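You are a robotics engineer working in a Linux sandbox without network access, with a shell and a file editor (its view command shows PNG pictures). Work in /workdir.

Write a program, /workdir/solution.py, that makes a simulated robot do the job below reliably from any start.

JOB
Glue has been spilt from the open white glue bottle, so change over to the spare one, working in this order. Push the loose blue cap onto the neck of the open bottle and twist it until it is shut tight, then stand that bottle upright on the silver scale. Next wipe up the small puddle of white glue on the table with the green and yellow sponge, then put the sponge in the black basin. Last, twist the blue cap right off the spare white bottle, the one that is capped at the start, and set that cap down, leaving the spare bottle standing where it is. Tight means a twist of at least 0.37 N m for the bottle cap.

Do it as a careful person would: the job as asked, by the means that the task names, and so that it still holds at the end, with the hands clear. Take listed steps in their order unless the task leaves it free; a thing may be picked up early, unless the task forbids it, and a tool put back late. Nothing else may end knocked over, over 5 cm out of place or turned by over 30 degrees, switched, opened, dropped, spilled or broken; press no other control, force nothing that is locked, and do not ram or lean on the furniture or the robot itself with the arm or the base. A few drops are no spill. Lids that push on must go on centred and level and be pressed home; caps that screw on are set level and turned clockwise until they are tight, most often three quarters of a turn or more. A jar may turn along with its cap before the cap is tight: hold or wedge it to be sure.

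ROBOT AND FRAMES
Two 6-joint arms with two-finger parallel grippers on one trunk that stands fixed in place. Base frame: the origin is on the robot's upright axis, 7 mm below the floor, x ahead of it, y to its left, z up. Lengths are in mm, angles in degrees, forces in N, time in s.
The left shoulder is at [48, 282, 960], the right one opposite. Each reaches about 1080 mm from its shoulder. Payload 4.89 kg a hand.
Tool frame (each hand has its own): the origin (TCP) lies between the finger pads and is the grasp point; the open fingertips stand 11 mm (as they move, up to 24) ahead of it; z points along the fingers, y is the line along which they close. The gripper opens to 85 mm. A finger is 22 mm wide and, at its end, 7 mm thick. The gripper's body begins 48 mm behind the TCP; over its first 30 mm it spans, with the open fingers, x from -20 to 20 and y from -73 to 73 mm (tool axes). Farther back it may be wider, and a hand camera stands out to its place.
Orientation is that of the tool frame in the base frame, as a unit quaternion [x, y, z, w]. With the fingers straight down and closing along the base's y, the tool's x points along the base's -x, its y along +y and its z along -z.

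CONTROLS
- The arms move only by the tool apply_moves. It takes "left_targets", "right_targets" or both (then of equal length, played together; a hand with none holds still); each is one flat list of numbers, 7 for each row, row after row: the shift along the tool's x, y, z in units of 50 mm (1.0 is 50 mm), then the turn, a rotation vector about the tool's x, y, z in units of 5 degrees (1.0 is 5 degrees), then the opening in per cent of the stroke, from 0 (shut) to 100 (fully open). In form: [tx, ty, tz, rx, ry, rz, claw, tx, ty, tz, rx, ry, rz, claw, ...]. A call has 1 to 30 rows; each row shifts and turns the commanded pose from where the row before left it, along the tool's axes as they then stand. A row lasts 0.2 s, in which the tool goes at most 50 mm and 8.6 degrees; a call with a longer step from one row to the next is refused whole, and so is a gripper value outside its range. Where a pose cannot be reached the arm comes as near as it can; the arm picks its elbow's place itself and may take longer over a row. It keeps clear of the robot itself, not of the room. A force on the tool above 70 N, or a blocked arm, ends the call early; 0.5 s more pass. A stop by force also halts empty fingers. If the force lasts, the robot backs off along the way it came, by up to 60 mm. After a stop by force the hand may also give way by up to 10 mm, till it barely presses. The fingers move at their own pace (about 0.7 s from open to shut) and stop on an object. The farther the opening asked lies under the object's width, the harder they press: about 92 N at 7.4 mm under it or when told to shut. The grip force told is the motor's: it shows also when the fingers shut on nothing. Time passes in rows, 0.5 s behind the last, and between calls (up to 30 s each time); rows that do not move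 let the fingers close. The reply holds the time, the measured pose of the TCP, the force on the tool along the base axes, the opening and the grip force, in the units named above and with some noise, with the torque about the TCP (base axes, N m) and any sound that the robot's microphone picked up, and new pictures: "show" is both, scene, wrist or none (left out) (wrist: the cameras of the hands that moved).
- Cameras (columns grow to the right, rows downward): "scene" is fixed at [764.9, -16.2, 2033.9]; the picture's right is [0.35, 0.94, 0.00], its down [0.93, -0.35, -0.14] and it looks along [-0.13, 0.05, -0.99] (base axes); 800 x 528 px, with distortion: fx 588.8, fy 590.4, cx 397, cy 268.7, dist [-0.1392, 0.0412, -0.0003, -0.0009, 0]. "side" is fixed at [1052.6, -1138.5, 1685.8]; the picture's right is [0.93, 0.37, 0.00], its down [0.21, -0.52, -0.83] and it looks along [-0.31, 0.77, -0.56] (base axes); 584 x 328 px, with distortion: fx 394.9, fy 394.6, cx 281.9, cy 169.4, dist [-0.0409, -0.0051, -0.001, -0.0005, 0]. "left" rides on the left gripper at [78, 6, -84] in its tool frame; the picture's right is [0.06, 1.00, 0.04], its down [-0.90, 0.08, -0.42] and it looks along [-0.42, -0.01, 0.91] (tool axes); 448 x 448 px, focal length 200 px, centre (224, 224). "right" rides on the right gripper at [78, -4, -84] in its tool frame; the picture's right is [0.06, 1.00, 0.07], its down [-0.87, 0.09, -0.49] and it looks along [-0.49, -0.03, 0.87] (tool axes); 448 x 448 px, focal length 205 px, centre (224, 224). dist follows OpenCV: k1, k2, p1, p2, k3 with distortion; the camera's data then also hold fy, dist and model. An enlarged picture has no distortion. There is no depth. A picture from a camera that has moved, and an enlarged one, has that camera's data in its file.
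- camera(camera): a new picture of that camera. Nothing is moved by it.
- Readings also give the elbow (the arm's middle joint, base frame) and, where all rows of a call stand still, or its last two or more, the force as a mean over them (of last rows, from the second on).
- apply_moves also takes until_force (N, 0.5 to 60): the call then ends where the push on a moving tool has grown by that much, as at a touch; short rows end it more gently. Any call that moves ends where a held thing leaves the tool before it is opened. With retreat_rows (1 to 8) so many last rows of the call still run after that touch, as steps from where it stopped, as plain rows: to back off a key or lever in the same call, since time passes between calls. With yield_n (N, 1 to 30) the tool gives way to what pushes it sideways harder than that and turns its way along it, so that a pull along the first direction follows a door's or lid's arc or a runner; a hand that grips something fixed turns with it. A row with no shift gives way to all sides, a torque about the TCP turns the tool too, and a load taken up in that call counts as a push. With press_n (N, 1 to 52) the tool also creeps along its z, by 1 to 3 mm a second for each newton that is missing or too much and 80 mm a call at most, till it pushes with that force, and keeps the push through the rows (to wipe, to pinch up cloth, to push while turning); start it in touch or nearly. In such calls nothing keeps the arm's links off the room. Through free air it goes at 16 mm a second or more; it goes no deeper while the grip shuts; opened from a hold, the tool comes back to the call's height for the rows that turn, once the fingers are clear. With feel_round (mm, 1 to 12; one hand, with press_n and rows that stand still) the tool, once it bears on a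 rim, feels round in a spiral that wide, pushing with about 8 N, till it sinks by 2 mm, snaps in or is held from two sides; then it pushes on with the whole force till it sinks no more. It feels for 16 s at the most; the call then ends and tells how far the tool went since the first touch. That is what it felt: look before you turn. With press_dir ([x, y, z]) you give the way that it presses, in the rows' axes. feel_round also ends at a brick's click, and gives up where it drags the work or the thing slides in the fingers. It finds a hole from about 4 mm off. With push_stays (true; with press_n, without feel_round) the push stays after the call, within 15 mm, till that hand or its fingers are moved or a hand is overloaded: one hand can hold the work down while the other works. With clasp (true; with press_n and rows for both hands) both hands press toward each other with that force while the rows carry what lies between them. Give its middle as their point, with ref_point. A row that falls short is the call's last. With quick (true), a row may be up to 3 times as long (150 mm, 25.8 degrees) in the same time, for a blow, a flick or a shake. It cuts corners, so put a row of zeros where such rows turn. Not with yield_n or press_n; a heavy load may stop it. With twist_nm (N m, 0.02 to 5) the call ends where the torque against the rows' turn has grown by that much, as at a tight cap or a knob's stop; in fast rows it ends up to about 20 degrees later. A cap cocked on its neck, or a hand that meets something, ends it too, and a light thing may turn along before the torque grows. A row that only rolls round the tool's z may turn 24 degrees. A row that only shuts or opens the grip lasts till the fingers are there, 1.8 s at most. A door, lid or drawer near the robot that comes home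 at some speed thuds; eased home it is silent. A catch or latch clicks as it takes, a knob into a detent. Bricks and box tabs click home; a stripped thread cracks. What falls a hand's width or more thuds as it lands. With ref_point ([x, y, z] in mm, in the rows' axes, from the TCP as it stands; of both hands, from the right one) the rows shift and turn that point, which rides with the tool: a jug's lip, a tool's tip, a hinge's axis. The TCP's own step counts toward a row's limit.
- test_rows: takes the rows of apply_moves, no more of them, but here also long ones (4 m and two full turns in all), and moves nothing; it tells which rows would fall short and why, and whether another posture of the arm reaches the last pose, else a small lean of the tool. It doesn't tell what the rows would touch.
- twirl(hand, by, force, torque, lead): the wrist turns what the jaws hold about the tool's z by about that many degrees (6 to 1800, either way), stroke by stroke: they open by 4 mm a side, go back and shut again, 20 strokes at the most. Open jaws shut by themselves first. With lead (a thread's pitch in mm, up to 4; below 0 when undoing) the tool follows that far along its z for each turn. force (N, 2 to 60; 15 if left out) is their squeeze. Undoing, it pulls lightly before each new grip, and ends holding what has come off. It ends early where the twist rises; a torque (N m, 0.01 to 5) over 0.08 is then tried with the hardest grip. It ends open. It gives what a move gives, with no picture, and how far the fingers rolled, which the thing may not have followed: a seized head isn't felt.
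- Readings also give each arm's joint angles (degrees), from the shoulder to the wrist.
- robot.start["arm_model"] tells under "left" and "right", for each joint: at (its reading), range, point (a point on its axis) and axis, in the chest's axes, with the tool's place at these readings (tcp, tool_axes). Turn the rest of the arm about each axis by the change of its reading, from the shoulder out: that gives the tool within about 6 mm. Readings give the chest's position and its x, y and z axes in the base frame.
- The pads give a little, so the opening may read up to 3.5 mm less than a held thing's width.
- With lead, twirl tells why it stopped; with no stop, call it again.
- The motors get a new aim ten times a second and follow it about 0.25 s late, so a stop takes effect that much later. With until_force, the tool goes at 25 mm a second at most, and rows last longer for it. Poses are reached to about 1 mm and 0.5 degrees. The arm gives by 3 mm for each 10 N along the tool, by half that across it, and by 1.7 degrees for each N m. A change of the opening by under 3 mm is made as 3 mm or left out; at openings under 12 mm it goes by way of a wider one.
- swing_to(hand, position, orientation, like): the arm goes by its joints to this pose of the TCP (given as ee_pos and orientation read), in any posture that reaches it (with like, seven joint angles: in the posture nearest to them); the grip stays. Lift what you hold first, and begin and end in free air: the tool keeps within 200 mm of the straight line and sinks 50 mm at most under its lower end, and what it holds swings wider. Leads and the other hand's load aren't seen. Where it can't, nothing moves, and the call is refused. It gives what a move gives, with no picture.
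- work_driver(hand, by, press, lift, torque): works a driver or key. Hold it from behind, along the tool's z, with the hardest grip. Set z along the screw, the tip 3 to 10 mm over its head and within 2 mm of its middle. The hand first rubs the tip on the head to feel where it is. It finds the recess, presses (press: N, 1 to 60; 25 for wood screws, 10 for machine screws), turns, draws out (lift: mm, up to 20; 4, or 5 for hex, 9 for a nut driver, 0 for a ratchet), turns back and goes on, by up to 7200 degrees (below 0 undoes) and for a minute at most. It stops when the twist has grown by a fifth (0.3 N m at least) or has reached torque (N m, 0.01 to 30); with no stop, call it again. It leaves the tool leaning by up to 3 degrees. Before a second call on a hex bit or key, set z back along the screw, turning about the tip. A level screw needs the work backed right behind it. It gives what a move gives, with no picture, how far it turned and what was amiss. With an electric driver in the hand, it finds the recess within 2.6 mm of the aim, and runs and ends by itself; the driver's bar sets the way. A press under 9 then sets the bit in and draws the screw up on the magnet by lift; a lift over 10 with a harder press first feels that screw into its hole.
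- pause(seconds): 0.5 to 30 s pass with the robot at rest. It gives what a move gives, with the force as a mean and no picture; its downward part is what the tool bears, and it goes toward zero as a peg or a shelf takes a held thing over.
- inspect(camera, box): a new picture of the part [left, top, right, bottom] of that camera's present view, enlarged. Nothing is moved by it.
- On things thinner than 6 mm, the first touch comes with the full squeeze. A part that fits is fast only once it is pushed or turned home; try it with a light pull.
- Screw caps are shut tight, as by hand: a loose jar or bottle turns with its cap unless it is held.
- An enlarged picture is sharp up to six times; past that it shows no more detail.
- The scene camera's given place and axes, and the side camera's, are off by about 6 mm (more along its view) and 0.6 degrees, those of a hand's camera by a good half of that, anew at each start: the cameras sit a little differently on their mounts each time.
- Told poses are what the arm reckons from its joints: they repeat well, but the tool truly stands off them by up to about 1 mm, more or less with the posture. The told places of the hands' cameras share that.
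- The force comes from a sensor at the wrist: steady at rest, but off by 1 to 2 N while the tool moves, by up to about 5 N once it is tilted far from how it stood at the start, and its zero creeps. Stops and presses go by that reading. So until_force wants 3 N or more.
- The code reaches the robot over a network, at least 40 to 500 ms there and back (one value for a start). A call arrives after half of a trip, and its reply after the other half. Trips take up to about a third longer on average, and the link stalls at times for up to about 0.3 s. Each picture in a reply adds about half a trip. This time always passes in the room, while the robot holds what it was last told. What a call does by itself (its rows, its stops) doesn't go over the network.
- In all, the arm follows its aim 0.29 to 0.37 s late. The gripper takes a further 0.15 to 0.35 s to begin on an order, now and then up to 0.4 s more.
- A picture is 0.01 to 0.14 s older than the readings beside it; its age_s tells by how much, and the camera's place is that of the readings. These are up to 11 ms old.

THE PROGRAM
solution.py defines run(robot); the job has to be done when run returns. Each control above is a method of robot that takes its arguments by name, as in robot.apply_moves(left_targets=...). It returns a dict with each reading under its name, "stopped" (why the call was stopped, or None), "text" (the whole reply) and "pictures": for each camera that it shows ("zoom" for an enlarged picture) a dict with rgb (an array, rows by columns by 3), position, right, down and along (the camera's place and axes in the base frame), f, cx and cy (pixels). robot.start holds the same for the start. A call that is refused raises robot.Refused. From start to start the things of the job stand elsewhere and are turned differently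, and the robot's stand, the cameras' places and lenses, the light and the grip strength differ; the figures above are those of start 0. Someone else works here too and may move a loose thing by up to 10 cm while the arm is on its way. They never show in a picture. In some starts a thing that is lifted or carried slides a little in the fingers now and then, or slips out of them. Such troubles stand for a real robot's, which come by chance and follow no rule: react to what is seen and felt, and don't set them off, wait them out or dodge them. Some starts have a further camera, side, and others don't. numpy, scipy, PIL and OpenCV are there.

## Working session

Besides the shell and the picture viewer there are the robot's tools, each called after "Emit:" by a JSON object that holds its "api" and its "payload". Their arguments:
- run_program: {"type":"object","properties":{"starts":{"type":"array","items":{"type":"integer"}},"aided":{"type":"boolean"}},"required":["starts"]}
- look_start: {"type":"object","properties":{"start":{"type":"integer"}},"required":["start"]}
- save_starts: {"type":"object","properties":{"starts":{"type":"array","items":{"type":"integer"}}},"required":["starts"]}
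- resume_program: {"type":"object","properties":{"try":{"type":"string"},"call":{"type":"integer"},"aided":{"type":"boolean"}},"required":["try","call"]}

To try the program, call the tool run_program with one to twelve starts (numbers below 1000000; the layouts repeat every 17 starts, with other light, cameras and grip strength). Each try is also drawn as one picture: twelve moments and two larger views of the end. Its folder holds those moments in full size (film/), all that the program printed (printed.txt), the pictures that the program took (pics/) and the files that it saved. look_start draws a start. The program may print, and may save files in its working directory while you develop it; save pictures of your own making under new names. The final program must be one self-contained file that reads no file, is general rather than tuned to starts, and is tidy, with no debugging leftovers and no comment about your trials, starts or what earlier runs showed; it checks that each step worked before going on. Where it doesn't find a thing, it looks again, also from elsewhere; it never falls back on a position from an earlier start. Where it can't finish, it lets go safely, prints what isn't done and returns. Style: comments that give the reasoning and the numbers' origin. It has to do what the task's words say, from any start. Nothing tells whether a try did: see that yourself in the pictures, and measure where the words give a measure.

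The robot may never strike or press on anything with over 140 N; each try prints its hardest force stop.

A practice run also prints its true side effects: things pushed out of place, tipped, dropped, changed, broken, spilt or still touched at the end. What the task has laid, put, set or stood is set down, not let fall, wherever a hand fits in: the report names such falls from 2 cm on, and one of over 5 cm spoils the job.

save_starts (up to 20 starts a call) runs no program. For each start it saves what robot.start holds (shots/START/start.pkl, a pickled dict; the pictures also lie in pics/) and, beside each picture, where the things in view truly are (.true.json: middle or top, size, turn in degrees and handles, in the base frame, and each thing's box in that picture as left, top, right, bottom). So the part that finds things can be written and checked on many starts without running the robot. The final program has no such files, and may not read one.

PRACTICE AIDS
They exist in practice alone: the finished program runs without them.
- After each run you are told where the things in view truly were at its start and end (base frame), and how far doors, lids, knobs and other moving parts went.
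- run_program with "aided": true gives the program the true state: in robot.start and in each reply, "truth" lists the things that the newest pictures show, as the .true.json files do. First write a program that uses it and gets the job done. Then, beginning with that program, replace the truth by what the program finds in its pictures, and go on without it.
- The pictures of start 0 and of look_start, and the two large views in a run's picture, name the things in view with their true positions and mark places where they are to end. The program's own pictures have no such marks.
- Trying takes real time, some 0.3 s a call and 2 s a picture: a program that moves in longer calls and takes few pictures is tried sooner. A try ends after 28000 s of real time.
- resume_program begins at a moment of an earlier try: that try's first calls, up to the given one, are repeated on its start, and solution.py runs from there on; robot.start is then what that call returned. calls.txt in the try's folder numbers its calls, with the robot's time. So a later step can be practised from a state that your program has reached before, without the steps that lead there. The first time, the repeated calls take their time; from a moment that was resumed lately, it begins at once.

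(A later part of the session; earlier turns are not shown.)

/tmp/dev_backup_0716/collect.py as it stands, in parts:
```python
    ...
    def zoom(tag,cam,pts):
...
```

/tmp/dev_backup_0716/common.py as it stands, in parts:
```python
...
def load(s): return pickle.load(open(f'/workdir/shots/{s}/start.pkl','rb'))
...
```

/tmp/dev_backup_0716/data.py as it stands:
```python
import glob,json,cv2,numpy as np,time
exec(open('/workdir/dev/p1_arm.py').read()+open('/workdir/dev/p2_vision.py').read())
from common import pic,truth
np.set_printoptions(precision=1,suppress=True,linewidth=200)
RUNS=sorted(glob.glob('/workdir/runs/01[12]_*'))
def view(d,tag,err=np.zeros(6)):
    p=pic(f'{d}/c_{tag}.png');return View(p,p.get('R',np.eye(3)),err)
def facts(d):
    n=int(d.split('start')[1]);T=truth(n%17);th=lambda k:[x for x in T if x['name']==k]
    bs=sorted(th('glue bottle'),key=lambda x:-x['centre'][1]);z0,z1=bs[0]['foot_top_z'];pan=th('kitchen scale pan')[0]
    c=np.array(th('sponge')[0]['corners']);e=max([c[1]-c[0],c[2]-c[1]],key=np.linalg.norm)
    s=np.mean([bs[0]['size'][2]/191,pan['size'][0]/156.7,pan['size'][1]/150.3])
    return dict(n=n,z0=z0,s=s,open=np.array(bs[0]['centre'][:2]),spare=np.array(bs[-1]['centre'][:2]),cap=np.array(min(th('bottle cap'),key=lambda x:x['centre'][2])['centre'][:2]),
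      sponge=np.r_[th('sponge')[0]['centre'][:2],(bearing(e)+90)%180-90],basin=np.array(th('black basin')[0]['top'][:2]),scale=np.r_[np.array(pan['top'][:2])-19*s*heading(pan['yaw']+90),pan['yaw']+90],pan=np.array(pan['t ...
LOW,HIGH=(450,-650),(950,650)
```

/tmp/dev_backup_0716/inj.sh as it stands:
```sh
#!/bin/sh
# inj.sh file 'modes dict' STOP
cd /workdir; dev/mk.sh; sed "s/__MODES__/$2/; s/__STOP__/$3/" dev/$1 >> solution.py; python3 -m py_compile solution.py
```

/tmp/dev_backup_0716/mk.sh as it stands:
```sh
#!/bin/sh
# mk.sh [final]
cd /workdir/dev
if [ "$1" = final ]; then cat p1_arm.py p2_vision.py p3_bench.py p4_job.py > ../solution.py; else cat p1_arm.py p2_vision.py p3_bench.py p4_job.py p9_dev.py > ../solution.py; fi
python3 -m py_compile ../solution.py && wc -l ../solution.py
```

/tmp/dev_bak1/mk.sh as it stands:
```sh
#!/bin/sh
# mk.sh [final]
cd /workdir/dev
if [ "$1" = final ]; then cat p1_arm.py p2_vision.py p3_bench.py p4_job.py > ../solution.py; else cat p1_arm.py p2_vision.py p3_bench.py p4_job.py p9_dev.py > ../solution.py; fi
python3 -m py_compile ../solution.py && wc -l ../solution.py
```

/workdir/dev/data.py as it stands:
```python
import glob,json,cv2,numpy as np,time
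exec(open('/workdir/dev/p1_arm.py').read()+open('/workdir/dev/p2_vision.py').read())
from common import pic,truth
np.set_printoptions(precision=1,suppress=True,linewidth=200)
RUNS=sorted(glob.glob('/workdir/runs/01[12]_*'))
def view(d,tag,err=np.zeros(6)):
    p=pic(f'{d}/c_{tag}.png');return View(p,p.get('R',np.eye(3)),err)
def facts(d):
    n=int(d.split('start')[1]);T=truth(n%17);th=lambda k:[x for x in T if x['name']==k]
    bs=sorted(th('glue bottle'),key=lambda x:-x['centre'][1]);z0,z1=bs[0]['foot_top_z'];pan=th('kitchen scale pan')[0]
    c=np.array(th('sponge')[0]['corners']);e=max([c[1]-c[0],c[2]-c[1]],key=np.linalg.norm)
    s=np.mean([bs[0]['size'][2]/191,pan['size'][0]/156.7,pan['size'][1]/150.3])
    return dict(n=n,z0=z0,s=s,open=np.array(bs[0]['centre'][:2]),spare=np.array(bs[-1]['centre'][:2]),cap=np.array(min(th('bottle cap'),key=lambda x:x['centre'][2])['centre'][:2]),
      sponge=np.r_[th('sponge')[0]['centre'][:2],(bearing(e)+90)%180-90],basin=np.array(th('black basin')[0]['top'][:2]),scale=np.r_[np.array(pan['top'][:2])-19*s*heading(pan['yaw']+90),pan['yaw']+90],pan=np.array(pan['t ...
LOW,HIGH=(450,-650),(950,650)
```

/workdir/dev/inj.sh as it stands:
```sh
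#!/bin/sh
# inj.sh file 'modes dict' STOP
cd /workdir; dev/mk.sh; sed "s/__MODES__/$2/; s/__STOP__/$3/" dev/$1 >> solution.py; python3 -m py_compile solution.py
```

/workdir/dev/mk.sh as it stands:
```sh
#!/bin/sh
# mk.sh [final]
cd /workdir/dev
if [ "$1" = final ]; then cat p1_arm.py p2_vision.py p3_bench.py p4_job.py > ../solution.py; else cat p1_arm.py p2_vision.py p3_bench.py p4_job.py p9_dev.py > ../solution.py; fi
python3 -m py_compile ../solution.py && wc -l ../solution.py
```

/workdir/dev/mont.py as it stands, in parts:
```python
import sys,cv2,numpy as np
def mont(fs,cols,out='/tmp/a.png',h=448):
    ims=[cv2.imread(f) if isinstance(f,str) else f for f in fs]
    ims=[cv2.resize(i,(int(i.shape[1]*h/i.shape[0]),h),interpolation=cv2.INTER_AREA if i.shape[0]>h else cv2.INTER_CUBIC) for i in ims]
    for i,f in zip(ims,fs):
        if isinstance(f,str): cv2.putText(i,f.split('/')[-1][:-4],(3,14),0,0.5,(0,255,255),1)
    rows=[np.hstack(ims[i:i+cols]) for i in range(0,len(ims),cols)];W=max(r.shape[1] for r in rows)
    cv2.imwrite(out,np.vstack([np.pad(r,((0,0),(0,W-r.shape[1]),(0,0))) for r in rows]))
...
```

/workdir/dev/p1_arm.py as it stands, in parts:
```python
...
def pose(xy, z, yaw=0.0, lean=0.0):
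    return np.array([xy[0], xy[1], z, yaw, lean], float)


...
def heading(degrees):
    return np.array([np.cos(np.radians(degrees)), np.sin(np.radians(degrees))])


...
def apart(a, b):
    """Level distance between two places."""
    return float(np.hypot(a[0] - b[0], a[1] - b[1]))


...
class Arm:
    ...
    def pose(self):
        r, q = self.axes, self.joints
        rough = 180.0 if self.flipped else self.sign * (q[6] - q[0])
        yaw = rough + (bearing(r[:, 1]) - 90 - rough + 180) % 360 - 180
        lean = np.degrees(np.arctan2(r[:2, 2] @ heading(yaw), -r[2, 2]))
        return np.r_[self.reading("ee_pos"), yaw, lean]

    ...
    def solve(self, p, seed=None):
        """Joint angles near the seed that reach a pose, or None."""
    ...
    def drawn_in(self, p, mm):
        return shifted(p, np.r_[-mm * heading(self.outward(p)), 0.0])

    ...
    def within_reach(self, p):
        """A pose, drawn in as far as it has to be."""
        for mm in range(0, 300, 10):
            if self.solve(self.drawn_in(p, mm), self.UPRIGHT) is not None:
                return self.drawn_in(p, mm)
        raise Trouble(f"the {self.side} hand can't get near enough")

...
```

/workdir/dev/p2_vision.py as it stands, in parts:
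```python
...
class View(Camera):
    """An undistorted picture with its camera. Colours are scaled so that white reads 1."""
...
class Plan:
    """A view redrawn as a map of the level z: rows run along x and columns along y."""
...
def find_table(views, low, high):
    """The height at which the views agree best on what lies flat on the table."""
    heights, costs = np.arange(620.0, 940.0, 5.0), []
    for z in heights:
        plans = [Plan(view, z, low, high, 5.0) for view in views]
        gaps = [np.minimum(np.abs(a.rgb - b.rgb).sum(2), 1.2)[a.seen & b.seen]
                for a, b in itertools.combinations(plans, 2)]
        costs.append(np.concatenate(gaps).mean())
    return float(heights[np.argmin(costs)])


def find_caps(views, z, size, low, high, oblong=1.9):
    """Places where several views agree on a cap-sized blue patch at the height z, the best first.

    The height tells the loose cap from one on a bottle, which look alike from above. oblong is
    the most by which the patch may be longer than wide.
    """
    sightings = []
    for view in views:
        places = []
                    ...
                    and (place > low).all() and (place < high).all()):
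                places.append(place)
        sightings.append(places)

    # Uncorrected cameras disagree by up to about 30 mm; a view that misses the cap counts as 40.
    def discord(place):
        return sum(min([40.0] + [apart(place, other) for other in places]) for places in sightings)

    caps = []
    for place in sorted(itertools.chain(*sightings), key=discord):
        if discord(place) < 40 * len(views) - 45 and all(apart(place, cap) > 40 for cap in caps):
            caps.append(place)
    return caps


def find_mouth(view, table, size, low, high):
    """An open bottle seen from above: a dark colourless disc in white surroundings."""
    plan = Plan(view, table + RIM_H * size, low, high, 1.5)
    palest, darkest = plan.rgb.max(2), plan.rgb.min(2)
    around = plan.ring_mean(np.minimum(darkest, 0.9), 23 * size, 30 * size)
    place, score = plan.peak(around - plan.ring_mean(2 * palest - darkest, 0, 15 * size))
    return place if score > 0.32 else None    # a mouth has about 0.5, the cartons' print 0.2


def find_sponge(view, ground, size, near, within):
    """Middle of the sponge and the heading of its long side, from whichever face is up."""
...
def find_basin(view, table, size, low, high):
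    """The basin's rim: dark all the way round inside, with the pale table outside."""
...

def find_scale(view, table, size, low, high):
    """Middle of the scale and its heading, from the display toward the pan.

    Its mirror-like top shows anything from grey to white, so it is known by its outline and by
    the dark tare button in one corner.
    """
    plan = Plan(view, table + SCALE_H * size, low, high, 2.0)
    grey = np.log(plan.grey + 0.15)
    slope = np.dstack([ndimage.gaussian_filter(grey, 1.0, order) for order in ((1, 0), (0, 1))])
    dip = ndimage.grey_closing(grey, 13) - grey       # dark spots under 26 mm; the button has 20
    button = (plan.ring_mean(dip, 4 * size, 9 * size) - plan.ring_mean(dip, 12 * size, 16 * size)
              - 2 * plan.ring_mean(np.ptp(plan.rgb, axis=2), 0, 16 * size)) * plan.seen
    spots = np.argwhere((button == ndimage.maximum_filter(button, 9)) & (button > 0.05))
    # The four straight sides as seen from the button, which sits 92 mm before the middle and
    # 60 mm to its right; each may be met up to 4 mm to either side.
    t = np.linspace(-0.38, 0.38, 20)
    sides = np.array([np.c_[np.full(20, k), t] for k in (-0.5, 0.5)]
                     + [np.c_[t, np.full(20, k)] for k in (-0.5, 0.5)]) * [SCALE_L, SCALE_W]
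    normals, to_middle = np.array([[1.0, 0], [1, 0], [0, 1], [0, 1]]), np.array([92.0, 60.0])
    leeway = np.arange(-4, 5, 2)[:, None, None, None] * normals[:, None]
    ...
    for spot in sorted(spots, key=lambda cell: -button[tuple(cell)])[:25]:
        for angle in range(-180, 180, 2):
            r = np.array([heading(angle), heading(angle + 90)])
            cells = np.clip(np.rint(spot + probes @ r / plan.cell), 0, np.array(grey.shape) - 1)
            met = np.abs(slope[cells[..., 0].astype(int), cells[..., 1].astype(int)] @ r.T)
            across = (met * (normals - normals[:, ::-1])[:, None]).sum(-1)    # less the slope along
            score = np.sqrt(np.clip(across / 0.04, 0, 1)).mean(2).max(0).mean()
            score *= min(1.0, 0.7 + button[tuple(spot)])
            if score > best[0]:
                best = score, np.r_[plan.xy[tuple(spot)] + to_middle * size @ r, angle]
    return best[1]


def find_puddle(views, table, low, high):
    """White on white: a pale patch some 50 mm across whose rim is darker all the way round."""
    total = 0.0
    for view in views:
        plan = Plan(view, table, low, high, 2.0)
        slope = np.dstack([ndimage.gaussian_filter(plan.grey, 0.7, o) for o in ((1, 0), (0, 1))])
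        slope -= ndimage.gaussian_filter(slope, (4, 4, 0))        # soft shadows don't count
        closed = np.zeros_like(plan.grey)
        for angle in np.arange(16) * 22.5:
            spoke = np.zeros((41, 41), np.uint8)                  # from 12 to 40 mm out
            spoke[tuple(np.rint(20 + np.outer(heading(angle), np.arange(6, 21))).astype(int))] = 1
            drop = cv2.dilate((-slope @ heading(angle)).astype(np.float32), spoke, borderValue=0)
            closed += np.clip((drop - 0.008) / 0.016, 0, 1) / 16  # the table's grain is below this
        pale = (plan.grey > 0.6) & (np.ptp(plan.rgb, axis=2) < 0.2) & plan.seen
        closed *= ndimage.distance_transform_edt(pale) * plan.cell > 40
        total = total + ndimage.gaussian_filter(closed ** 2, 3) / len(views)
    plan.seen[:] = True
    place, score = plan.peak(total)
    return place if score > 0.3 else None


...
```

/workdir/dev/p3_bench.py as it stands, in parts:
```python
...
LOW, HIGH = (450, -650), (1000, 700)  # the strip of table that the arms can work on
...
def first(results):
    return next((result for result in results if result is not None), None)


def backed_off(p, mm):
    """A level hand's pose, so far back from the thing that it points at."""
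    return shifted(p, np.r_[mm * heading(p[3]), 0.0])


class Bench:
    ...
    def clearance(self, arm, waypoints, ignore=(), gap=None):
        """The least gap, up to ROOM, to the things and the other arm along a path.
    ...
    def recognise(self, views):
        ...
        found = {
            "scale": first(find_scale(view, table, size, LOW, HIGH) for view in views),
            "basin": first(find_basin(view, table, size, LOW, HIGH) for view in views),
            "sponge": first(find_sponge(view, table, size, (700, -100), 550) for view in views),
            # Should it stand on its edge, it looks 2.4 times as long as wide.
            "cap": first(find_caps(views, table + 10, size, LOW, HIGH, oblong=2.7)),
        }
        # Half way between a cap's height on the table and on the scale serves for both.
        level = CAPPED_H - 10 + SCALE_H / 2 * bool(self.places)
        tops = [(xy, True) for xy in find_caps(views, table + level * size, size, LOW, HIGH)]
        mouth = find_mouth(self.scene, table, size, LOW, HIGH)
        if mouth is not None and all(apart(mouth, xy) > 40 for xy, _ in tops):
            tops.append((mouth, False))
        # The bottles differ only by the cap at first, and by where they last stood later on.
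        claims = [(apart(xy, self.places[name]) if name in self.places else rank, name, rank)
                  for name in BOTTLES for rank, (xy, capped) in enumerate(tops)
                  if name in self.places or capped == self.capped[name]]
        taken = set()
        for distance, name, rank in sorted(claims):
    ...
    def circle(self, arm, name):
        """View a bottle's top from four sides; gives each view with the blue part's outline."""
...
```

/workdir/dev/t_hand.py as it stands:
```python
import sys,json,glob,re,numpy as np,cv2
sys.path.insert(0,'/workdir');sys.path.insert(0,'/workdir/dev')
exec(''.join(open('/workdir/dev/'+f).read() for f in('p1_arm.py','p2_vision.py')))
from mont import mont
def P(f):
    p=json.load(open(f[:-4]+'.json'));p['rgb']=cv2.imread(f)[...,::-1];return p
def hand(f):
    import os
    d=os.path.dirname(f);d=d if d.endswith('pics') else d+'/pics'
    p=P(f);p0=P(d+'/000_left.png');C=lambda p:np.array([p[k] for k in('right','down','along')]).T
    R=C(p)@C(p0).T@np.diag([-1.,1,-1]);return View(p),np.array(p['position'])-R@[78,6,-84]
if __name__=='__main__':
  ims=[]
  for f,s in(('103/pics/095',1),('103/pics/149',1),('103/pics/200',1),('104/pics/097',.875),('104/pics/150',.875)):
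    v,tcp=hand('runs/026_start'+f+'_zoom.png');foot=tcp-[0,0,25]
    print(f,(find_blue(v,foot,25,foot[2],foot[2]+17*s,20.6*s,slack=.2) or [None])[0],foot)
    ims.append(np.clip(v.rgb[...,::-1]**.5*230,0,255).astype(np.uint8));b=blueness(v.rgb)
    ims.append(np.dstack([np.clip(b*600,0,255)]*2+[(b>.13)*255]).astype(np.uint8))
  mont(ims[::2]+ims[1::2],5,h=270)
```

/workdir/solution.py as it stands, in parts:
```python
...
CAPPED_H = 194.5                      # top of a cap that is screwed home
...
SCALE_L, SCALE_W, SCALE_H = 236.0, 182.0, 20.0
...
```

```bash
cd /workdir && cat dev/sim.py; cat > dev/inj_way.py <<'E'

_tr=Bench.travel
def _t2(self,arm,goal,ignore=(),low=False):
    try: _tr(self,arm,goal,ignore,low)
    except Trouble as e:
        if 'clear way' not in str(e): raise
        import pickle
        pickle.dump(dict(readings={k:v for k,v in arm.readings.items() if k!='pictures'},load=tuple(arm.load) if arm.load else None,places=self.places,table=self.table,size=self.size,goal=goal),open('state.pkl','wb'))
        start=arm.within_reach(arm.pose);print('start',start,'goal',goal,[self.clearance(arm,[p],ignore) for p in(start,goal)],'q',arm.joints,arm.solve(goal,arm.UPRIGHT))
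        for h in(0,25,50,100,160):
            print(h,[round(float(self.clearance(arm,[start]+[arm.drawn_in(pose(p,max(p[2],min(start[2],goal[2])+h),*p[3:]),i) for p in(start,goal)]+[goal],ignore)),1) for i in(0,40,100)])
        raise SystemError
Bench.travel=_t2
E
dev/inj.sh inj_way.py 0 True
```

```text
# offline Bench from a saved start
import sys,pickle,numpy as np
sys.path.insert(0,'/workdir/dev')
from data import facts
exec(''.join(open('/workdir/dev/'+f).read() for f in('p1_arm.py','p2_vision.py','p3_bench.py','p4_job.py')))
class R:
    def __init__(s,n): s.start=pickle.load(open(f'/workdir/shots/{n}/start.pkl','rb'))
def job(n):
    j=Job(R(n));b=j.bench;F=facts(f'start{n}');b.table,b.size=F['z0'],F['s']
    b.places={'used bottle':F['open'],'spare bottle':F['spare'],**{k:F[k] for k in('cap','sponge','basin','scale')}}
    for a in b.arms: put(a,pose([480,a.sign*300],1200,-a.sign*25,25))
    return j,b
def put(a,p):
    q=a.solve(p,a.FLIPPED if p[4]<-60 else a.UPRIGHT);a.readings.update({a.side+'_joint angles':q,a.side+'_ee_pos':p[:3],a.side+'_orientation':Rotation.from_matrix(axes(p)).as_quat()})
1762 ../solution.py
```

Emit:
{"api": "run_program", "payload": {"starts": [130], "aided": true}}

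```text
start 130: the program ran to its end; ended at 199 s after 110 calls; force stops 0; side effects: glue bottle/cap is still touched; sponge was laid on the spill, not wiped over it; picture: runs/040_start130/film.png
truly, at the start (base frame, mm): glue bottle middle [725.0, 167.0, 892.0], turned -2.0 degrees; kitchen scale pan top [748.0, 419.0, 818.0], turned -78.0 degrees; sponge middle [638.0, -100.0, 816.0]; black basin top [681.0, -368.0, 803.0], turned -92.0 degrees; glue bottle middle [769.0, -75.0, 892.0], turned 72.0 degrees; bottle cap middle [769.0, -75.0, 981.0], turned 72.0 degrees; bottle cap middle [626.0, 228.0, 807.0], turned -128.0 degrees; kitchen scale tare button middle [652.0, 340.0, 819.0], slid to -0.0 (shut 0.0, open 2.0); kitchen scale middle [729.0, 415.0, 808.0], turned -78.0 degrees; basin middle [681.0, -368.0, 867.0], turned -92.0 degrees; crumpled tissue middle [617.0, -430.0, 815.0], turned -92.0 degrees
truly, at the end (base frame, mm): glue bottle middle [725.0, 166.0, 912.0], turned -4.0 degrees; kitchen scale pan top [748.0, 419.0, 818.0], turned -78.0 degrees; sponge middle [638.0, -100.0, 816.0]; black basin top [681.0, -368.0, 803.0], turned -92.0 degrees; glue bottle middle [769.0, -75.0, 892.0], turned 72.0 degrees; bottle cap middle [725.0, 167.0, 1000.0], turned 119.0 degrees; bottle cap middle [769.0, -75.0, 981.0], turned 72.0 degrees; kitchen scale tare button middle [652.0, 340.0, 819.0], slid to -0.0 (shut 0.0, open 2.0); tuck flap middle [848.0, 8.0, 811.0], turned to 0.0 degrees (shut 0.0, open 90.0); tuck flap middle [851.0, 4.0, 812.0], turned to 0.0 degrees (shut 0.0, open 90.0); outer dust flap middle [939.0, 230.0, 801.0], turned to 0.0 degrees (shut 0.0, open 90.0); lid panel middle [910.0, 9.0,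 811.0], turned to 0.2 degrees (shut 0.0, open -90.0); lid panel middle [914.0, 7.0, 812.0], turned to 0.1 degrees (shut 0.0, open -90.0); kitchen scale middle [729.0, 415.0, 808.0], turned -78.0 degrees; tuck flap middle [847.0, 397.0, 800.0], turned to 0.0 degrees (shut 0.0, open 90.0); outer side panel middle [1014.0, 232.0, 801.0], turned to 180.0 degrees (shut 180.0, open 90.0)
truly, parts that move: kitchen scale tare button slides from 0 (shut) to 2 (open) mm: -0 at the start, -0 to -0 on the way, -0 at the end; tuck flap turns from 0 (shut) to 90 (open) degrees: 0 at the start, 0 to 0 on the way, 0 at the end; tuck flap turns from 0 (shut) to 90 (open) degrees: 0 at the start, 0 to 0 on the way, 0 at the end; outer dust flap turns from 0 (shut) to 90 (open) degrees: 0 at the start, 0 to 0 on the way, 0 at the end; tuck flap turns from 0 (shut) to 90 (open) degrees: 0 at the start, 0 to 0 on the way, 0 at the end; lid panel turns from 0 (shut) to -90 (open) degrees: 0.2 at the start, 0.2 to 0.2 on the way, 0.2 at the end; lid panel turns from 0 (shut) to -90 (open) degrees: 0.1 at the start, 0.1 to 0.1 on the way, 0.1 at the end; lid panel turns from 0 (shut) to -90 (open) degrees: 0 at the start, 0 to 0 on the way, 0 at the end
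Done: find the things
Done: cap the open bottle
start [ 725.1  167.3 1016.6  -20.5   -0.2] goal [ 660.7 -708.5 1034.6  -20.5    0. ] [25.0, -inf] q [  9.8  30.1   0.   69.9  99.8  89.7 -10.6] None
0 [-inf, -inf, -inf]
25 [-inf, -inf, -inf]
50 [-inf, -inf, -inf]
100 [-inf, -inf, -inf]
160 [-inf, -inf, -inf]
t 198.7 calls 110 cpu 6
```

```bash
cd /workdir; dev/mk.sh final; cmp solution.py dev/final_v3.py && echo clean; grep -n -E "pic |^ *= z" runs/040_start130/log.txt | cut -c1-230 | grep -E "scene|= z"
```

```text
1699 ../solution.py
clean
8:  pic z003_scene
12:   pic z006_scene
14:  = z800.0 s0.977 scale[732.3 407.3  10. ] basin[ 687.5 -382.5] sponge[ 639.5 -108.4   74.4] cap[622.4 227. ] spare bottle[770.8 -73.6] used bottle[724.5 161.5] [False, True] L[0. 0. 0. 0. 0. 0.] R[0. 0. 0. 0. 0. 0.] S[0. 0.]
29:  = z800.0 s0.977 scale[732.3 407.3  10. ] basin[ 687.5 -382.5] sponge[ 639.5 -108.4   74.4] cap[622.4 227. ] spare bottle[770.8 -73.6] used bottle[727.6 168.2] [False, True] L[0. 0. 0. 0. 0. 0.] R[0. 0. 0. 0. 0. 0.] S[0. 0.]
32:  = z800.0 s0.977 scale[732.3 407.3  10. ] basin[ 687.5 -382.5] sponge[ 639.5 -108.4   74.4] cap[622.4 227. ] spare bottle[770.8 -73.6] used bottle[724.8 167.3] [False, True] L[ 2.1  0.1  0.4  0.3 -0.2  0.5] R[0. 0. 0. 0. 0. 0.
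34: pic z018_scene
36:  pic z019_scene
40:   pic z022_scene
42:  pic z023_scene
45:  = z801.0 s0.979 scale[ 677.9 -708.7 -180. ] basin[ 685.  -377.5] sponge[ 638.5 -101.5   74.6] cap[623.5 228.3] spare bottle[768.3 -74.6] used bottle[724.5 167.5] puddle[648.  60.] [False, True] L[ 2.1  0.1  0.4  0.3 -0.2  0.5
78:  = z801.0 s0.979 scale[ 677.9 -708.7 -180. ] basin[ 685.  -377.5] sponge[ 638.5 -101.5   74.6] cap[623.5 228.3] spare bottle[764.8 -75.7] used bottle[724.5 167.5] puddle[648.  60.] [False, True] L[ 2.1  0.1  0.4  0.3 -0.2  0.5
97:  = z799.3 s0.971 scale[ 677.9 -708.7 -180. ] basin[ 685.  -377.5] sponge[ 638.5 -101.5   74.6] cap[623.5 228.3] spare bottle[764.8 -75.7] used bottle[724.7 167.4] puddle[648.  60.] [False, True] L[ 1.8  0.1  4.6  0.3 -0.3  0.5
100:  = z799.3 s0.971 scale[ 677.9 -708.7 -180. ] basin[ 685.  -377.5] sponge[ 638.5 -101.5   74.6] cap[623.5 228.3] spare bottle[768.5 -74.6] used bottle[724.7 167.4] puddle[648.  60.] [False, True] L[ 1.8  0.1  4.6  0.3 -0.3  0.
101: = z799.3 s0.971 scale[ 677.9 -708.7 -180. ] basin[ 685.  -377.5] sponge[ 638.5 -101.5   74.6] cap[623.5 228.3] spare bottle[768.5 -74.6] used bottle[724.7 167.4] puddle[648.  60.] [False, True] L[ 1.8  0.1  4.6  0.3 -0.3  0.5
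104:  pic z048_scene
108:   pic z051_scene
110:  = z799.3 s0.971 scale[729.3 415.6  12. ] basin[ 687.5 -380. ] sponge[ 638.5 -102.2   74.4] cap[626.1 228.4] spare bottle[768.7 -75.6] used bottle[724.5 167.5] puddle[648.  60.] [False, True] L[ 1.8  0.1  4.6  0.3 -0.3  0.5] 
112:  = z799.3 s0.971 scale[729.3 415.6  12. ] basin[ 687.5 -380. ] sponge[ 638.5 -102.2   74.4] cap[626.1 228.4] spare bottle[768.7 -75.6] used bottle[724.5 167.5] puddle[648.  60.] [False, True] L[ 1.8  0.1  4.6  0.3 -0.3  0.5] 
258:  pic z095_scene
262:   pic z098_scene
264:  = z799.3 s0.971 scale[ 678.6 -708.3 -180. ] basin[ 687.5 -380. ] sponge[ 638.5 -102.2   74.4] spare bottle[768.7 -75.6] used bottle[725.5 167.4] puddle[648.  60.] [True, True] L[ 1.8  0.1  4.6  0.3 -0.3  0.5] R[-1.3 -0.2 -1.
```

```bash
cd /workdir && cat > dev/t_scale.py <<'E'
import sys; sys.path.insert(0,'/workdir/dev')
from t_hand import *
import t_hand
np.set_printoptions(precision=2,suppress=True,linewidth=200)
src=open('/workdir/dev/p2_vision.py').read()
fs=src[src.index('def find_scale'):src.index('def find_puddle')]
fs=fs.replace('def find_scale','def fs_all').replace('            if score > best[0]:','            ALL.append((score,*(plan.xy[tuple(spot)] + to_middle * size @ r),angle,button[tuple(spot)],*plan.xy[tuple(spot)]))\n            if score > best[0]:')
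ALL=[];exec(fs)
def cands(v,z,s,low=(450,-650),high=(1000,700)):
    ALL.clear();fs_all(v,z,s,low,high);out=[]
    for c in sorted(ALL,reverse=True):
        if all(apart(c[1:3],o[1:3])>40 for o in out): out.append(c)
        if len(out)>3: break
    return np.array(out)
if __name__=='__main__':
    for k in('z048','z095'):
        p=P(f'runs/040_start130/{k}_scene.png');v=View(p,mount_error=np.array(p['err']));C=cands(v,p['table'],p['size']);print(k);print(C)
    pl=Plan(v,p['table']+20*p['size'],(450,-650),(1000,700),1.0);im=np.clip(pl.rgb[...,::-1]**.6*220,0,255).astype(np.uint8).copy();im[~pl.seen]//=2
    for c in C[:2]:
        q=np.array([c[1:3]+a*heading(c[3])*118*p['size']+b*heading(c[3]+90)*91*p['size'] for a,b in((1,1),(1,-1),(-1,-1),(-1,1))])-(450,-650)
        cv2.polylines(im,[q[:,::-1].astype(np.int32)],True,(0,0,255),1);cv2.circle(im,(int(c[6]+650),int(c[5]-450)),14,(0,255,0),1)
    cv2.imwrite('/tmp/a.png',im)
E
python3 dev/t_scale.py
```

```text
z048
[[   0.82  729.28  415.58   12.      0.23  654.    340.  ]
 [   0.77  692.67 -705.12  178.      0.43  784.   -650.  ]
 [   0.6   662.98 -737.5  -158.      0.3   724.   -650.  ]
 [   0.58  780.74 -711.36 -178.      0.34  868.   -650.  ]]
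z095
[[   0.96  678.65 -708.27 -180.      0.37  768.   -650.  ]
 [   0.82  729.28  415.58   12.      0.23  654.    340.  ]
 [   0.58  780.74 -711.36 -178.      0.32  868.   -650.  ]
 [   0.57  649.12 -737.33  -92.      0.12  594.   -646.  ]]
```

View /tmp/a.png

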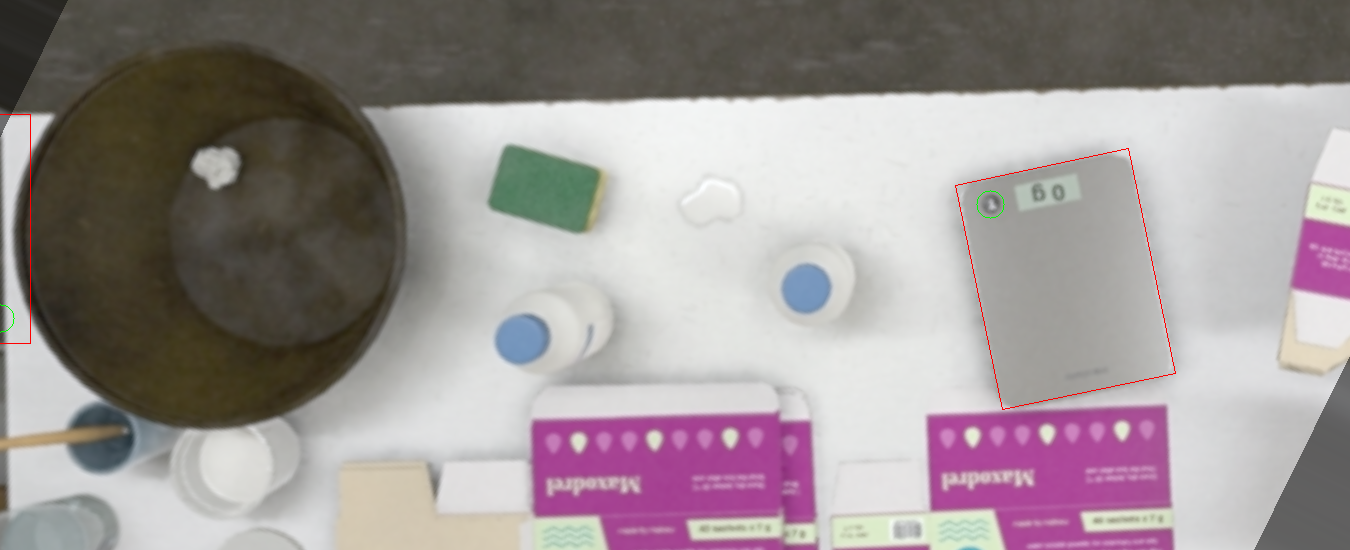

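```bash
cd /workdir; python3 - <<'E'
def rep(f,a,b):
    s=open(f).read()
    if b in s: print('already');return
    assert s.count(a)==1,(a,s.count(a))
    open(f,'w').write(s.replace(a,b))
V='dev/p2_vision.py';B='dev/p3_bench.py'
rep(V,'''    dip = ndimage.grey_closing(grey, 13) - grey ''','''    inside = ndimage.binary_erosion(plan.seen)        # nothing at or past the border counts
    slope[~inside] = 0
    dip = ndimage.grey_closing(grey, 13) - grey ''')
rep(V,"0, 16 * size)) * plan.seen","0, 16 * size)) * inside")
rep(B,'''def backed_off(''','''def agreed(sightings):
    """The first of the places that most views share; uncorrected cameras differ by some 30 mm."""
    places = [place for place in sightings if place is not None]
    return max(places, key=lambda a: sum(apart(a, b) < 45 for b in places), default=None)


def backed_off(''')
for n in('scale','basin','sponge'): rep(B,f'"{n}": first(find_{n}',f'"{n}": agreed(find_{n}')
E
cat > dev/t_stress.py <<'E'
import sys; sys.path.insert(0,'/workdir/dev')
import os; os.environ['OMP_NUM_THREADS']='1';os.environ['OPENBLAS_NUM_THREADS']='1'
from t_scale import *
from data import facts
import multiprocessing as mp,pickle
cv2.setNumThreads(1)
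exec(open('/workdir/dev/p3_bench.py').read())
def surveys(d):
    L=[l.split() for l in open(d+'/calls.txt') if l[0].isdigit()]
    fs=sorted(glob.glob(d+'/pics/*zoom.png'));ins=[int(l[0]) for l in L if l[3]=='inspect']
    J=[json.load(open(f[:-4]+'.json')) for f in fs];out=[]
    for i in range(len(fs)-2):
        if abs(J[i]['f']-J[0]['f'])<.5 and J[i]['position']==J[0]['position'] and ins[i+2]==ins[i]+2 and J[i+1]['position']!=J[0]['position']: out.append(fs[i:i+3])
    return out
def one(d):
    F=facts(d);rng=np.random.default_rng(F['n']);S=surveys(d);res=[]
    for si,fs in enumerate(S[:4:2]+S[3:4]):
        for rep in range(2):
            z=F['z0']+rng.normal(0,8 if si==0 else 1);s=(z-7)/812 if si==0 else F['s']*(1+rng.normal(0,.004))
            vs=[View(P(f),mount_error=np.r_[rng.normal(0,5,2),0,0,0,0]) for f in fs]
            for vi,v in enumerate(vs):
                C=cands(v,z,s);t=[c[0] for c in C if apart(c[1:3],F['scale'])<40];f=[c[0] for c in C if apart(c[1:3],F['scale'])>=40]
                e=lambda p,k:None if p is None else round(apart(p,F[k]))
                res.append(dict(n=F['n'],si=si,vi=vi,t=max(t,default=0),f=max(f,default=0),basin=e(find_basin(v,z,s,LOW,HIGH),'basin'),sponge=e(find_sponge(v,z,s,(700,-100),550),'sponge')))
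            res[-3].update(cap=e(first(find_caps(vs,z+10,s,LOW,HIGH,oblong=2.7)),'cap'),mouth=e(find_mouth(vs[0],z,s,LOW,HIGH),'open'),tops=[(e(p,'spare'),e(p,'open')) for p in find_caps(vs,z+184.5*s,s,LOW,HIGH)])
    return res
if __name__=='__main__':
    D=[d for a in sys.argv[1:] for d in sorted(glob.glob(f'/workdir/runs/{a}_*'))]
    with mp.Pool(os.cpu_count()) as p: R=sum(p.map(one,D,1),[])
    pickle.dump(R,open('/tmp/stress.pkl','wb'));print(len(D),len(R))
    for vi in range(3):
        r=[x for x in R if x['vi']==vi];t=np.array([x['t'] for x in r]);f=np.array([x['f'] for x in r])
        print('view',vi,'scale true pct',np.percentile(t,[0,2,10,50]),'false pct',np.percentile(f,[50,90,98,100]),'missed',sorted({x['n'] for x in r if x['t']<.65})[:12],'FALSE',sorted({x['n'] for x in r if x['f']>max(.65,x['t'])}))
        for k in('basin','sponge'): print('  ',k,'none',sum(x[k] is None for x in r),'of',len(r),'wrong',sorted({(x['n'],x[k]//10*10) for x in r if x[k] is not None and x[k]>45})[:12])
    r=[x for x in R if 'cap' in x]
    print('cap',sorted({(x['n'],x['si'],x['cap'] or -1) for x in r if (x['si']<2)!=(x['cap'] is not None and x['cap']<40)}))
    print('mouth',sorted({(x['n'],x['si'],x['mouth'] or -1) for x in r if (x['si']<2 and (x['mouth'] is None or x['mouth']>40)) or (x['si']==2 and x['mouth'] is not None)}))
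    print('tops',[(x['n'],x['si'],x['tops']) for x in r if len(x['tops'])!=1+(x['si']==2) or any(min(t)>40 for t in x['tops'])][:20])
E
nproc; time timeout 560 python3 dev/t_stress.py 026 032 039
```

```text
2
36 648
view 0 scale true pct [0.  0.8 0.8 0.9] false pct [0.4 0.5 0.5 0.6] missed [106] FALSE []
   basin none 0 of 216 wrong []
   sponge none 0 of 216 wrong []
view 1 scale true pct [0.  0.5 0.7 0.8] false pct [0.4 0.5 0.6 0.7] missed [103, 104, 108, 110, 112, 125, 129, 132] FALSE [104]
   basin none 66 of 216 wrong [(103, 550), (108, 60), (113, 70), (120, 40), (125, 70), (125, 80), (136, 70)]
   sponge none 6 of 216 wrong []
view 2 scale true pct [0.  0.  0.  0.6] false pct [0.5 0.6 0.6 0.6] missed [103, 105, 106, 107, 108, 109, 110, 111, 112, 113, 115, 116] FALSE []
   basin none 1 of 216 wrong []
   sponge none 12 of 216 wrong []
cap []
mouth [(103, 2, 2), (103, 2, 6), (104, 2, 4), (104, 2, 6), (106, 2, 10), (106, 2, 15)]
tops [(103, 2, [(6, 294)]), (103, 2, [(8, 301)]), (104, 2, [(3, 264)]), (104, 2, [(3, 265)]), (106, 2, [(19, 302)]), (106, 2, [(9, 300)]), (108, 0, []), (125, 0, []), (127, 0, []), (136, 0, [])]
real	2m7.869s
user	4m6.379s
sys	0m4.369s
```

```bash
cd /workdir; cat > dev/t_tops.py <<'E'
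import sys; sys.path.insert(0,'/workdir/dev')
from t_stress import *
fc=src[src.index('def find_caps('):src.index('def find_mouth')].replace('def find_caps','def fc_all').replace('    caps = []\n','    global SG,DI;SG=sightings;DI=discord\n    caps = []\n');exec(fc)
for a in sys.argv[1:]:
  for d in sorted(glob.glob(f'/workdir/runs/{a}_*')):
    F=facts(d);vs=[View(P(f)) for f in surveys(d)[0]];z=find_table(vs,LOW,HIGH);s=(z-7)/812
    r=fc_all(vs,z+184.5*s,s,LOW,HIGH)
    near=[[p for p in S if apart(p,F['spare'])<70] for S in SG]
    print(F['n'],'dz %+.0f ds %+.3f'%(z-F['z0'],s-F['s']),'seen',[len(x) for x in near],'discord %.0f'%min(DI(p) for S in near for p in S),'other %.0f'%min([120]+[DI(p) for S in SG for p in S if apart(p,F['spare'])>=70]))
E
python3 dev/t_tops.py 026 032 039
```

```text
102 dz +13 ds +0.020 seen [1, 1, 1] discord 56 other 80
103 dz +9 ds +0.003 seen [1, 1, 1] discord 21 other 80
104 dz +13 ds +0.021 seen [1, 1, 1] discord 36 other 80
105 dz +1 ds +0.002 seen [1, 1, 1] discord 10 other 80
106 dz +9 ds -0.005 seen [1, 1, 1] discord 28 other 80
107 dz +9 ds -0.003 seen [1, 1, 1] discord 23 other 80
108 dz +3 ds -0.003 seen [1, 1, 1] discord 15 other 80
109 dz +2 ds +0.000 seen [1, 1, 1] discord 5 other 80
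110 dz +15 ds +0.024 seen [1, 1, 1] discord 63 other 80
111 dz +16 ds +0.007 seen [1, 1, 1] discord 50 other 80
112 dz +22 ds +0.029 seen [1, 1, 1] discord 63 other 80
113 dz -4 ds -0.007 seen [1, 1, 1] discord 34 other 80
114 dz +13 ds +0.000 seen [1, 1, 1] discord 24 other 80
115 dz +5 ds -0.009 seen [1, 1, 1] discord 21 other 80
116 dz +5 ds -0.001 seen [1, 1, 1] discord 20 other 80
117 dz +7 ds +0.002 seen [1, 1, 1] discord 30 other 80
118 dz +8 ds +0.009 seen [1, 1, 1] discord 38 other 80
119 dz +3 ds +0.007 seen [1, 1, 1] discord 19 other 80
120 dz +9 ds +0.003 seen [1, 1, 1] discord 28 other 80
121 dz +8 ds +0.015 seen [1, 1, 1] discord 29 other 80
122 dz +21 ds +0.027 seen [1, 1, 1] discord 34 other 80
123 dz +9 ds -0.005 seen [1, 1, 1] discord 32 other 80
124 dz +19 ds +0.009 seen [1, 1, 1] discord 66 other 80
125 dz +8 ds +0.003 seen [1, 1, 1] discord 22 other 80
126 dz +17 ds +0.019 seen [1, 1, 1] discord 46 other 80
127 dz +15 ds +0.024 seen [1, 1, 1] discord 72 other 80
128 dz +16 ds +0.007 seen [1, 1, 1] discord 48 other 80
129 dz +12 ds +0.017 seen [1, 1, 1] discord 37 other 80
130 dz +1 ds -0.001 seen [1, 1, 1] discord 19 other 80
131 dz +18 ds +0.006 seen [1, 1, 1] discord 47 other 80
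132 dz +20 ds +0.009 seen [1, 1, 1] discord 43 other 80
133 dz +0 ds -0.007 seen [1, 1, 1] discord 18 other 80
134 dz +12 ds +0.009 seen [1, 1, 1] discord 22 other 80
135 dz +3 ds +0.002 seen [1, 1, 1] discord 26 other 80
136 dz +3 ds +0.007 seen [1, 1, 1] discord 27 other 80
137 dz +4 ds -0.003 seen [1, 1, 1] discord 12 other 80
```

```bash
cd /workdir; python3 - <<'E'
def rep(f,a,b):
    s=open(f).read()
    if b in s: print('already');return
    assert s.count(a)==1,(a,s.count(a))
    open(f,'w').write(s.replace(a,b))
V='dev/p2_vision.py';B='dev/p3_bench.py'
rep(V,'''    """The height at which the views agree best on what lies flat on the table."""''','''    """The table's height, to about 15 mm, from the level at which the views agree best."""''')
rep(V,'''    return float(heights[np.argmin(costs)])
''','''    # What they agree on are the flat cartons and the scale, which stand some 10 mm proud.
    return float(heights[np.argmin(costs)]) - 10
''')
rep(B,'''        level = CAPPED_H - 10 + SCALE_H / 2 * bool(self.places)
        tops = [(xy, True) for xy in find_caps(views, table + level * size, size, LOW, HIGH)]
''','''        level = table + (CAPPED_H - 10 + SCALE_H / 2 * bool(self.places)) * size
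        for off in (0, -15, 15):                  # as far as the table's height may be off at first
            tops = [(xy, True) for xy in find_caps(views, level + off, size, LOW, HIGH)]
            if tops:
                break
''')
E
python3 dev/t_tops.py 026 032 039 | awk '{printf "%s:%s/%s  ", $1,$3,$11} END {print ""}'; dev/mk.sh final; awk 'length>100' solution.py; python3 -m py_compile solution.py && cp solution.py dev/final_v4.py; diff dev/final_v3.py solution.py
```

```text
102:+3/25  103:-1/34  104:+3/14  105:-9/23  106:-1/20  107:-1/27  108:-7/50  109:-8/38  110:+5/17  111:+6/13  112:+12/35  113:-14/48  114:+3/19  115:-5/32  116:-5/26  117:-3/32  118:-2/10  119:-7/45  120:-1/23  121:-2/11  122:+11/11  123:-1/26  124:+9/19  125:-2/33  126:+7/15  127:+5/27  128:+6/7  129:+2/25  130:-9/47  131:+8/15  132:+10/14  133:-10/27  134:+2/30  135:-7/27  136:-7/23  137:-6/38  
1711 ../solution.py
521c521
<     """The height at which the views agree best on what lies flat on the table."""
---
>     """The table's height, to about 15 mm, from the level at which the views agree best."""
528c528,529
<     return float(heights[np.argmin(costs)])
---
>     # What they agree on are the flat cartons and the scale, which stand some 10 mm proud.
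>     return float(heights[np.argmin(costs)]) - 10
608a610,611
>     inside = ndimage.binary_erosion(plan.seen)        # nothing at or past the border counts
>     slope[~inside] = 0
611c614
<               - 2 * plan.ring_mean(np.ptp(plan.rgb, axis=2), 0, 16 * size)) * plan.seen
---
>               - 2 * plan.ring_mean(np.ptp(plan.rgb, axis=2), 0, 16 * size)) * inside
721a725,730
> def agreed(sightings):
>     """The first of the places that most views share; uncorrected cameras differ by some 30 mm."""
>     places = [place for place in sightings if place is not None]
>     return max(places, key=lambda a: sum(apart(a, b) < 45 for b in places), default=None)
> 
> 
933,935c942,944
<             "scale": first(find_scale(view, table, size, LOW, HIGH) for view in views),
<             "basin": first(find_basin(view, table, size, LOW, HIGH) for view in views),
<             "sponge": first(find_sponge(view, table, size, (700, -100), 550) for view in views),
---
>             "scale": agreed(find_scale(view, table, size, LOW, HIGH) for view in views),
>             "basin": agreed(find_basin(view, table, size, LOW, HIGH) for view in views),
>             "sponge": agreed(find_sponge(view, table, size, (700, -100), 550) for view in views),
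940,941c949,953
<         level = CAPPED_H - 10 + SCALE_H / 2 * bool(self.places)
<         tops = [(xy, True) for xy in find_caps(views, table + level * size, size, LOW, HIGH)]
---
>         level = table + (CAPPED_H - 10 + SCALE_H / 2 * bool(self.places)) * size
>         for off in (0, -15, 15):                  # as far as the table's height may be off at first
>             tops = [(xy, True) for xy in find_caps(views, level + off, size, LOW, HIGH)]
>             if tops:
>                 break
```

```bash
cd /workdir; cmp solution.py dev/final_v4.py && echo clean-v4; ls -d runs/04*
```

```text
clean-v4
runs/040_start130
```

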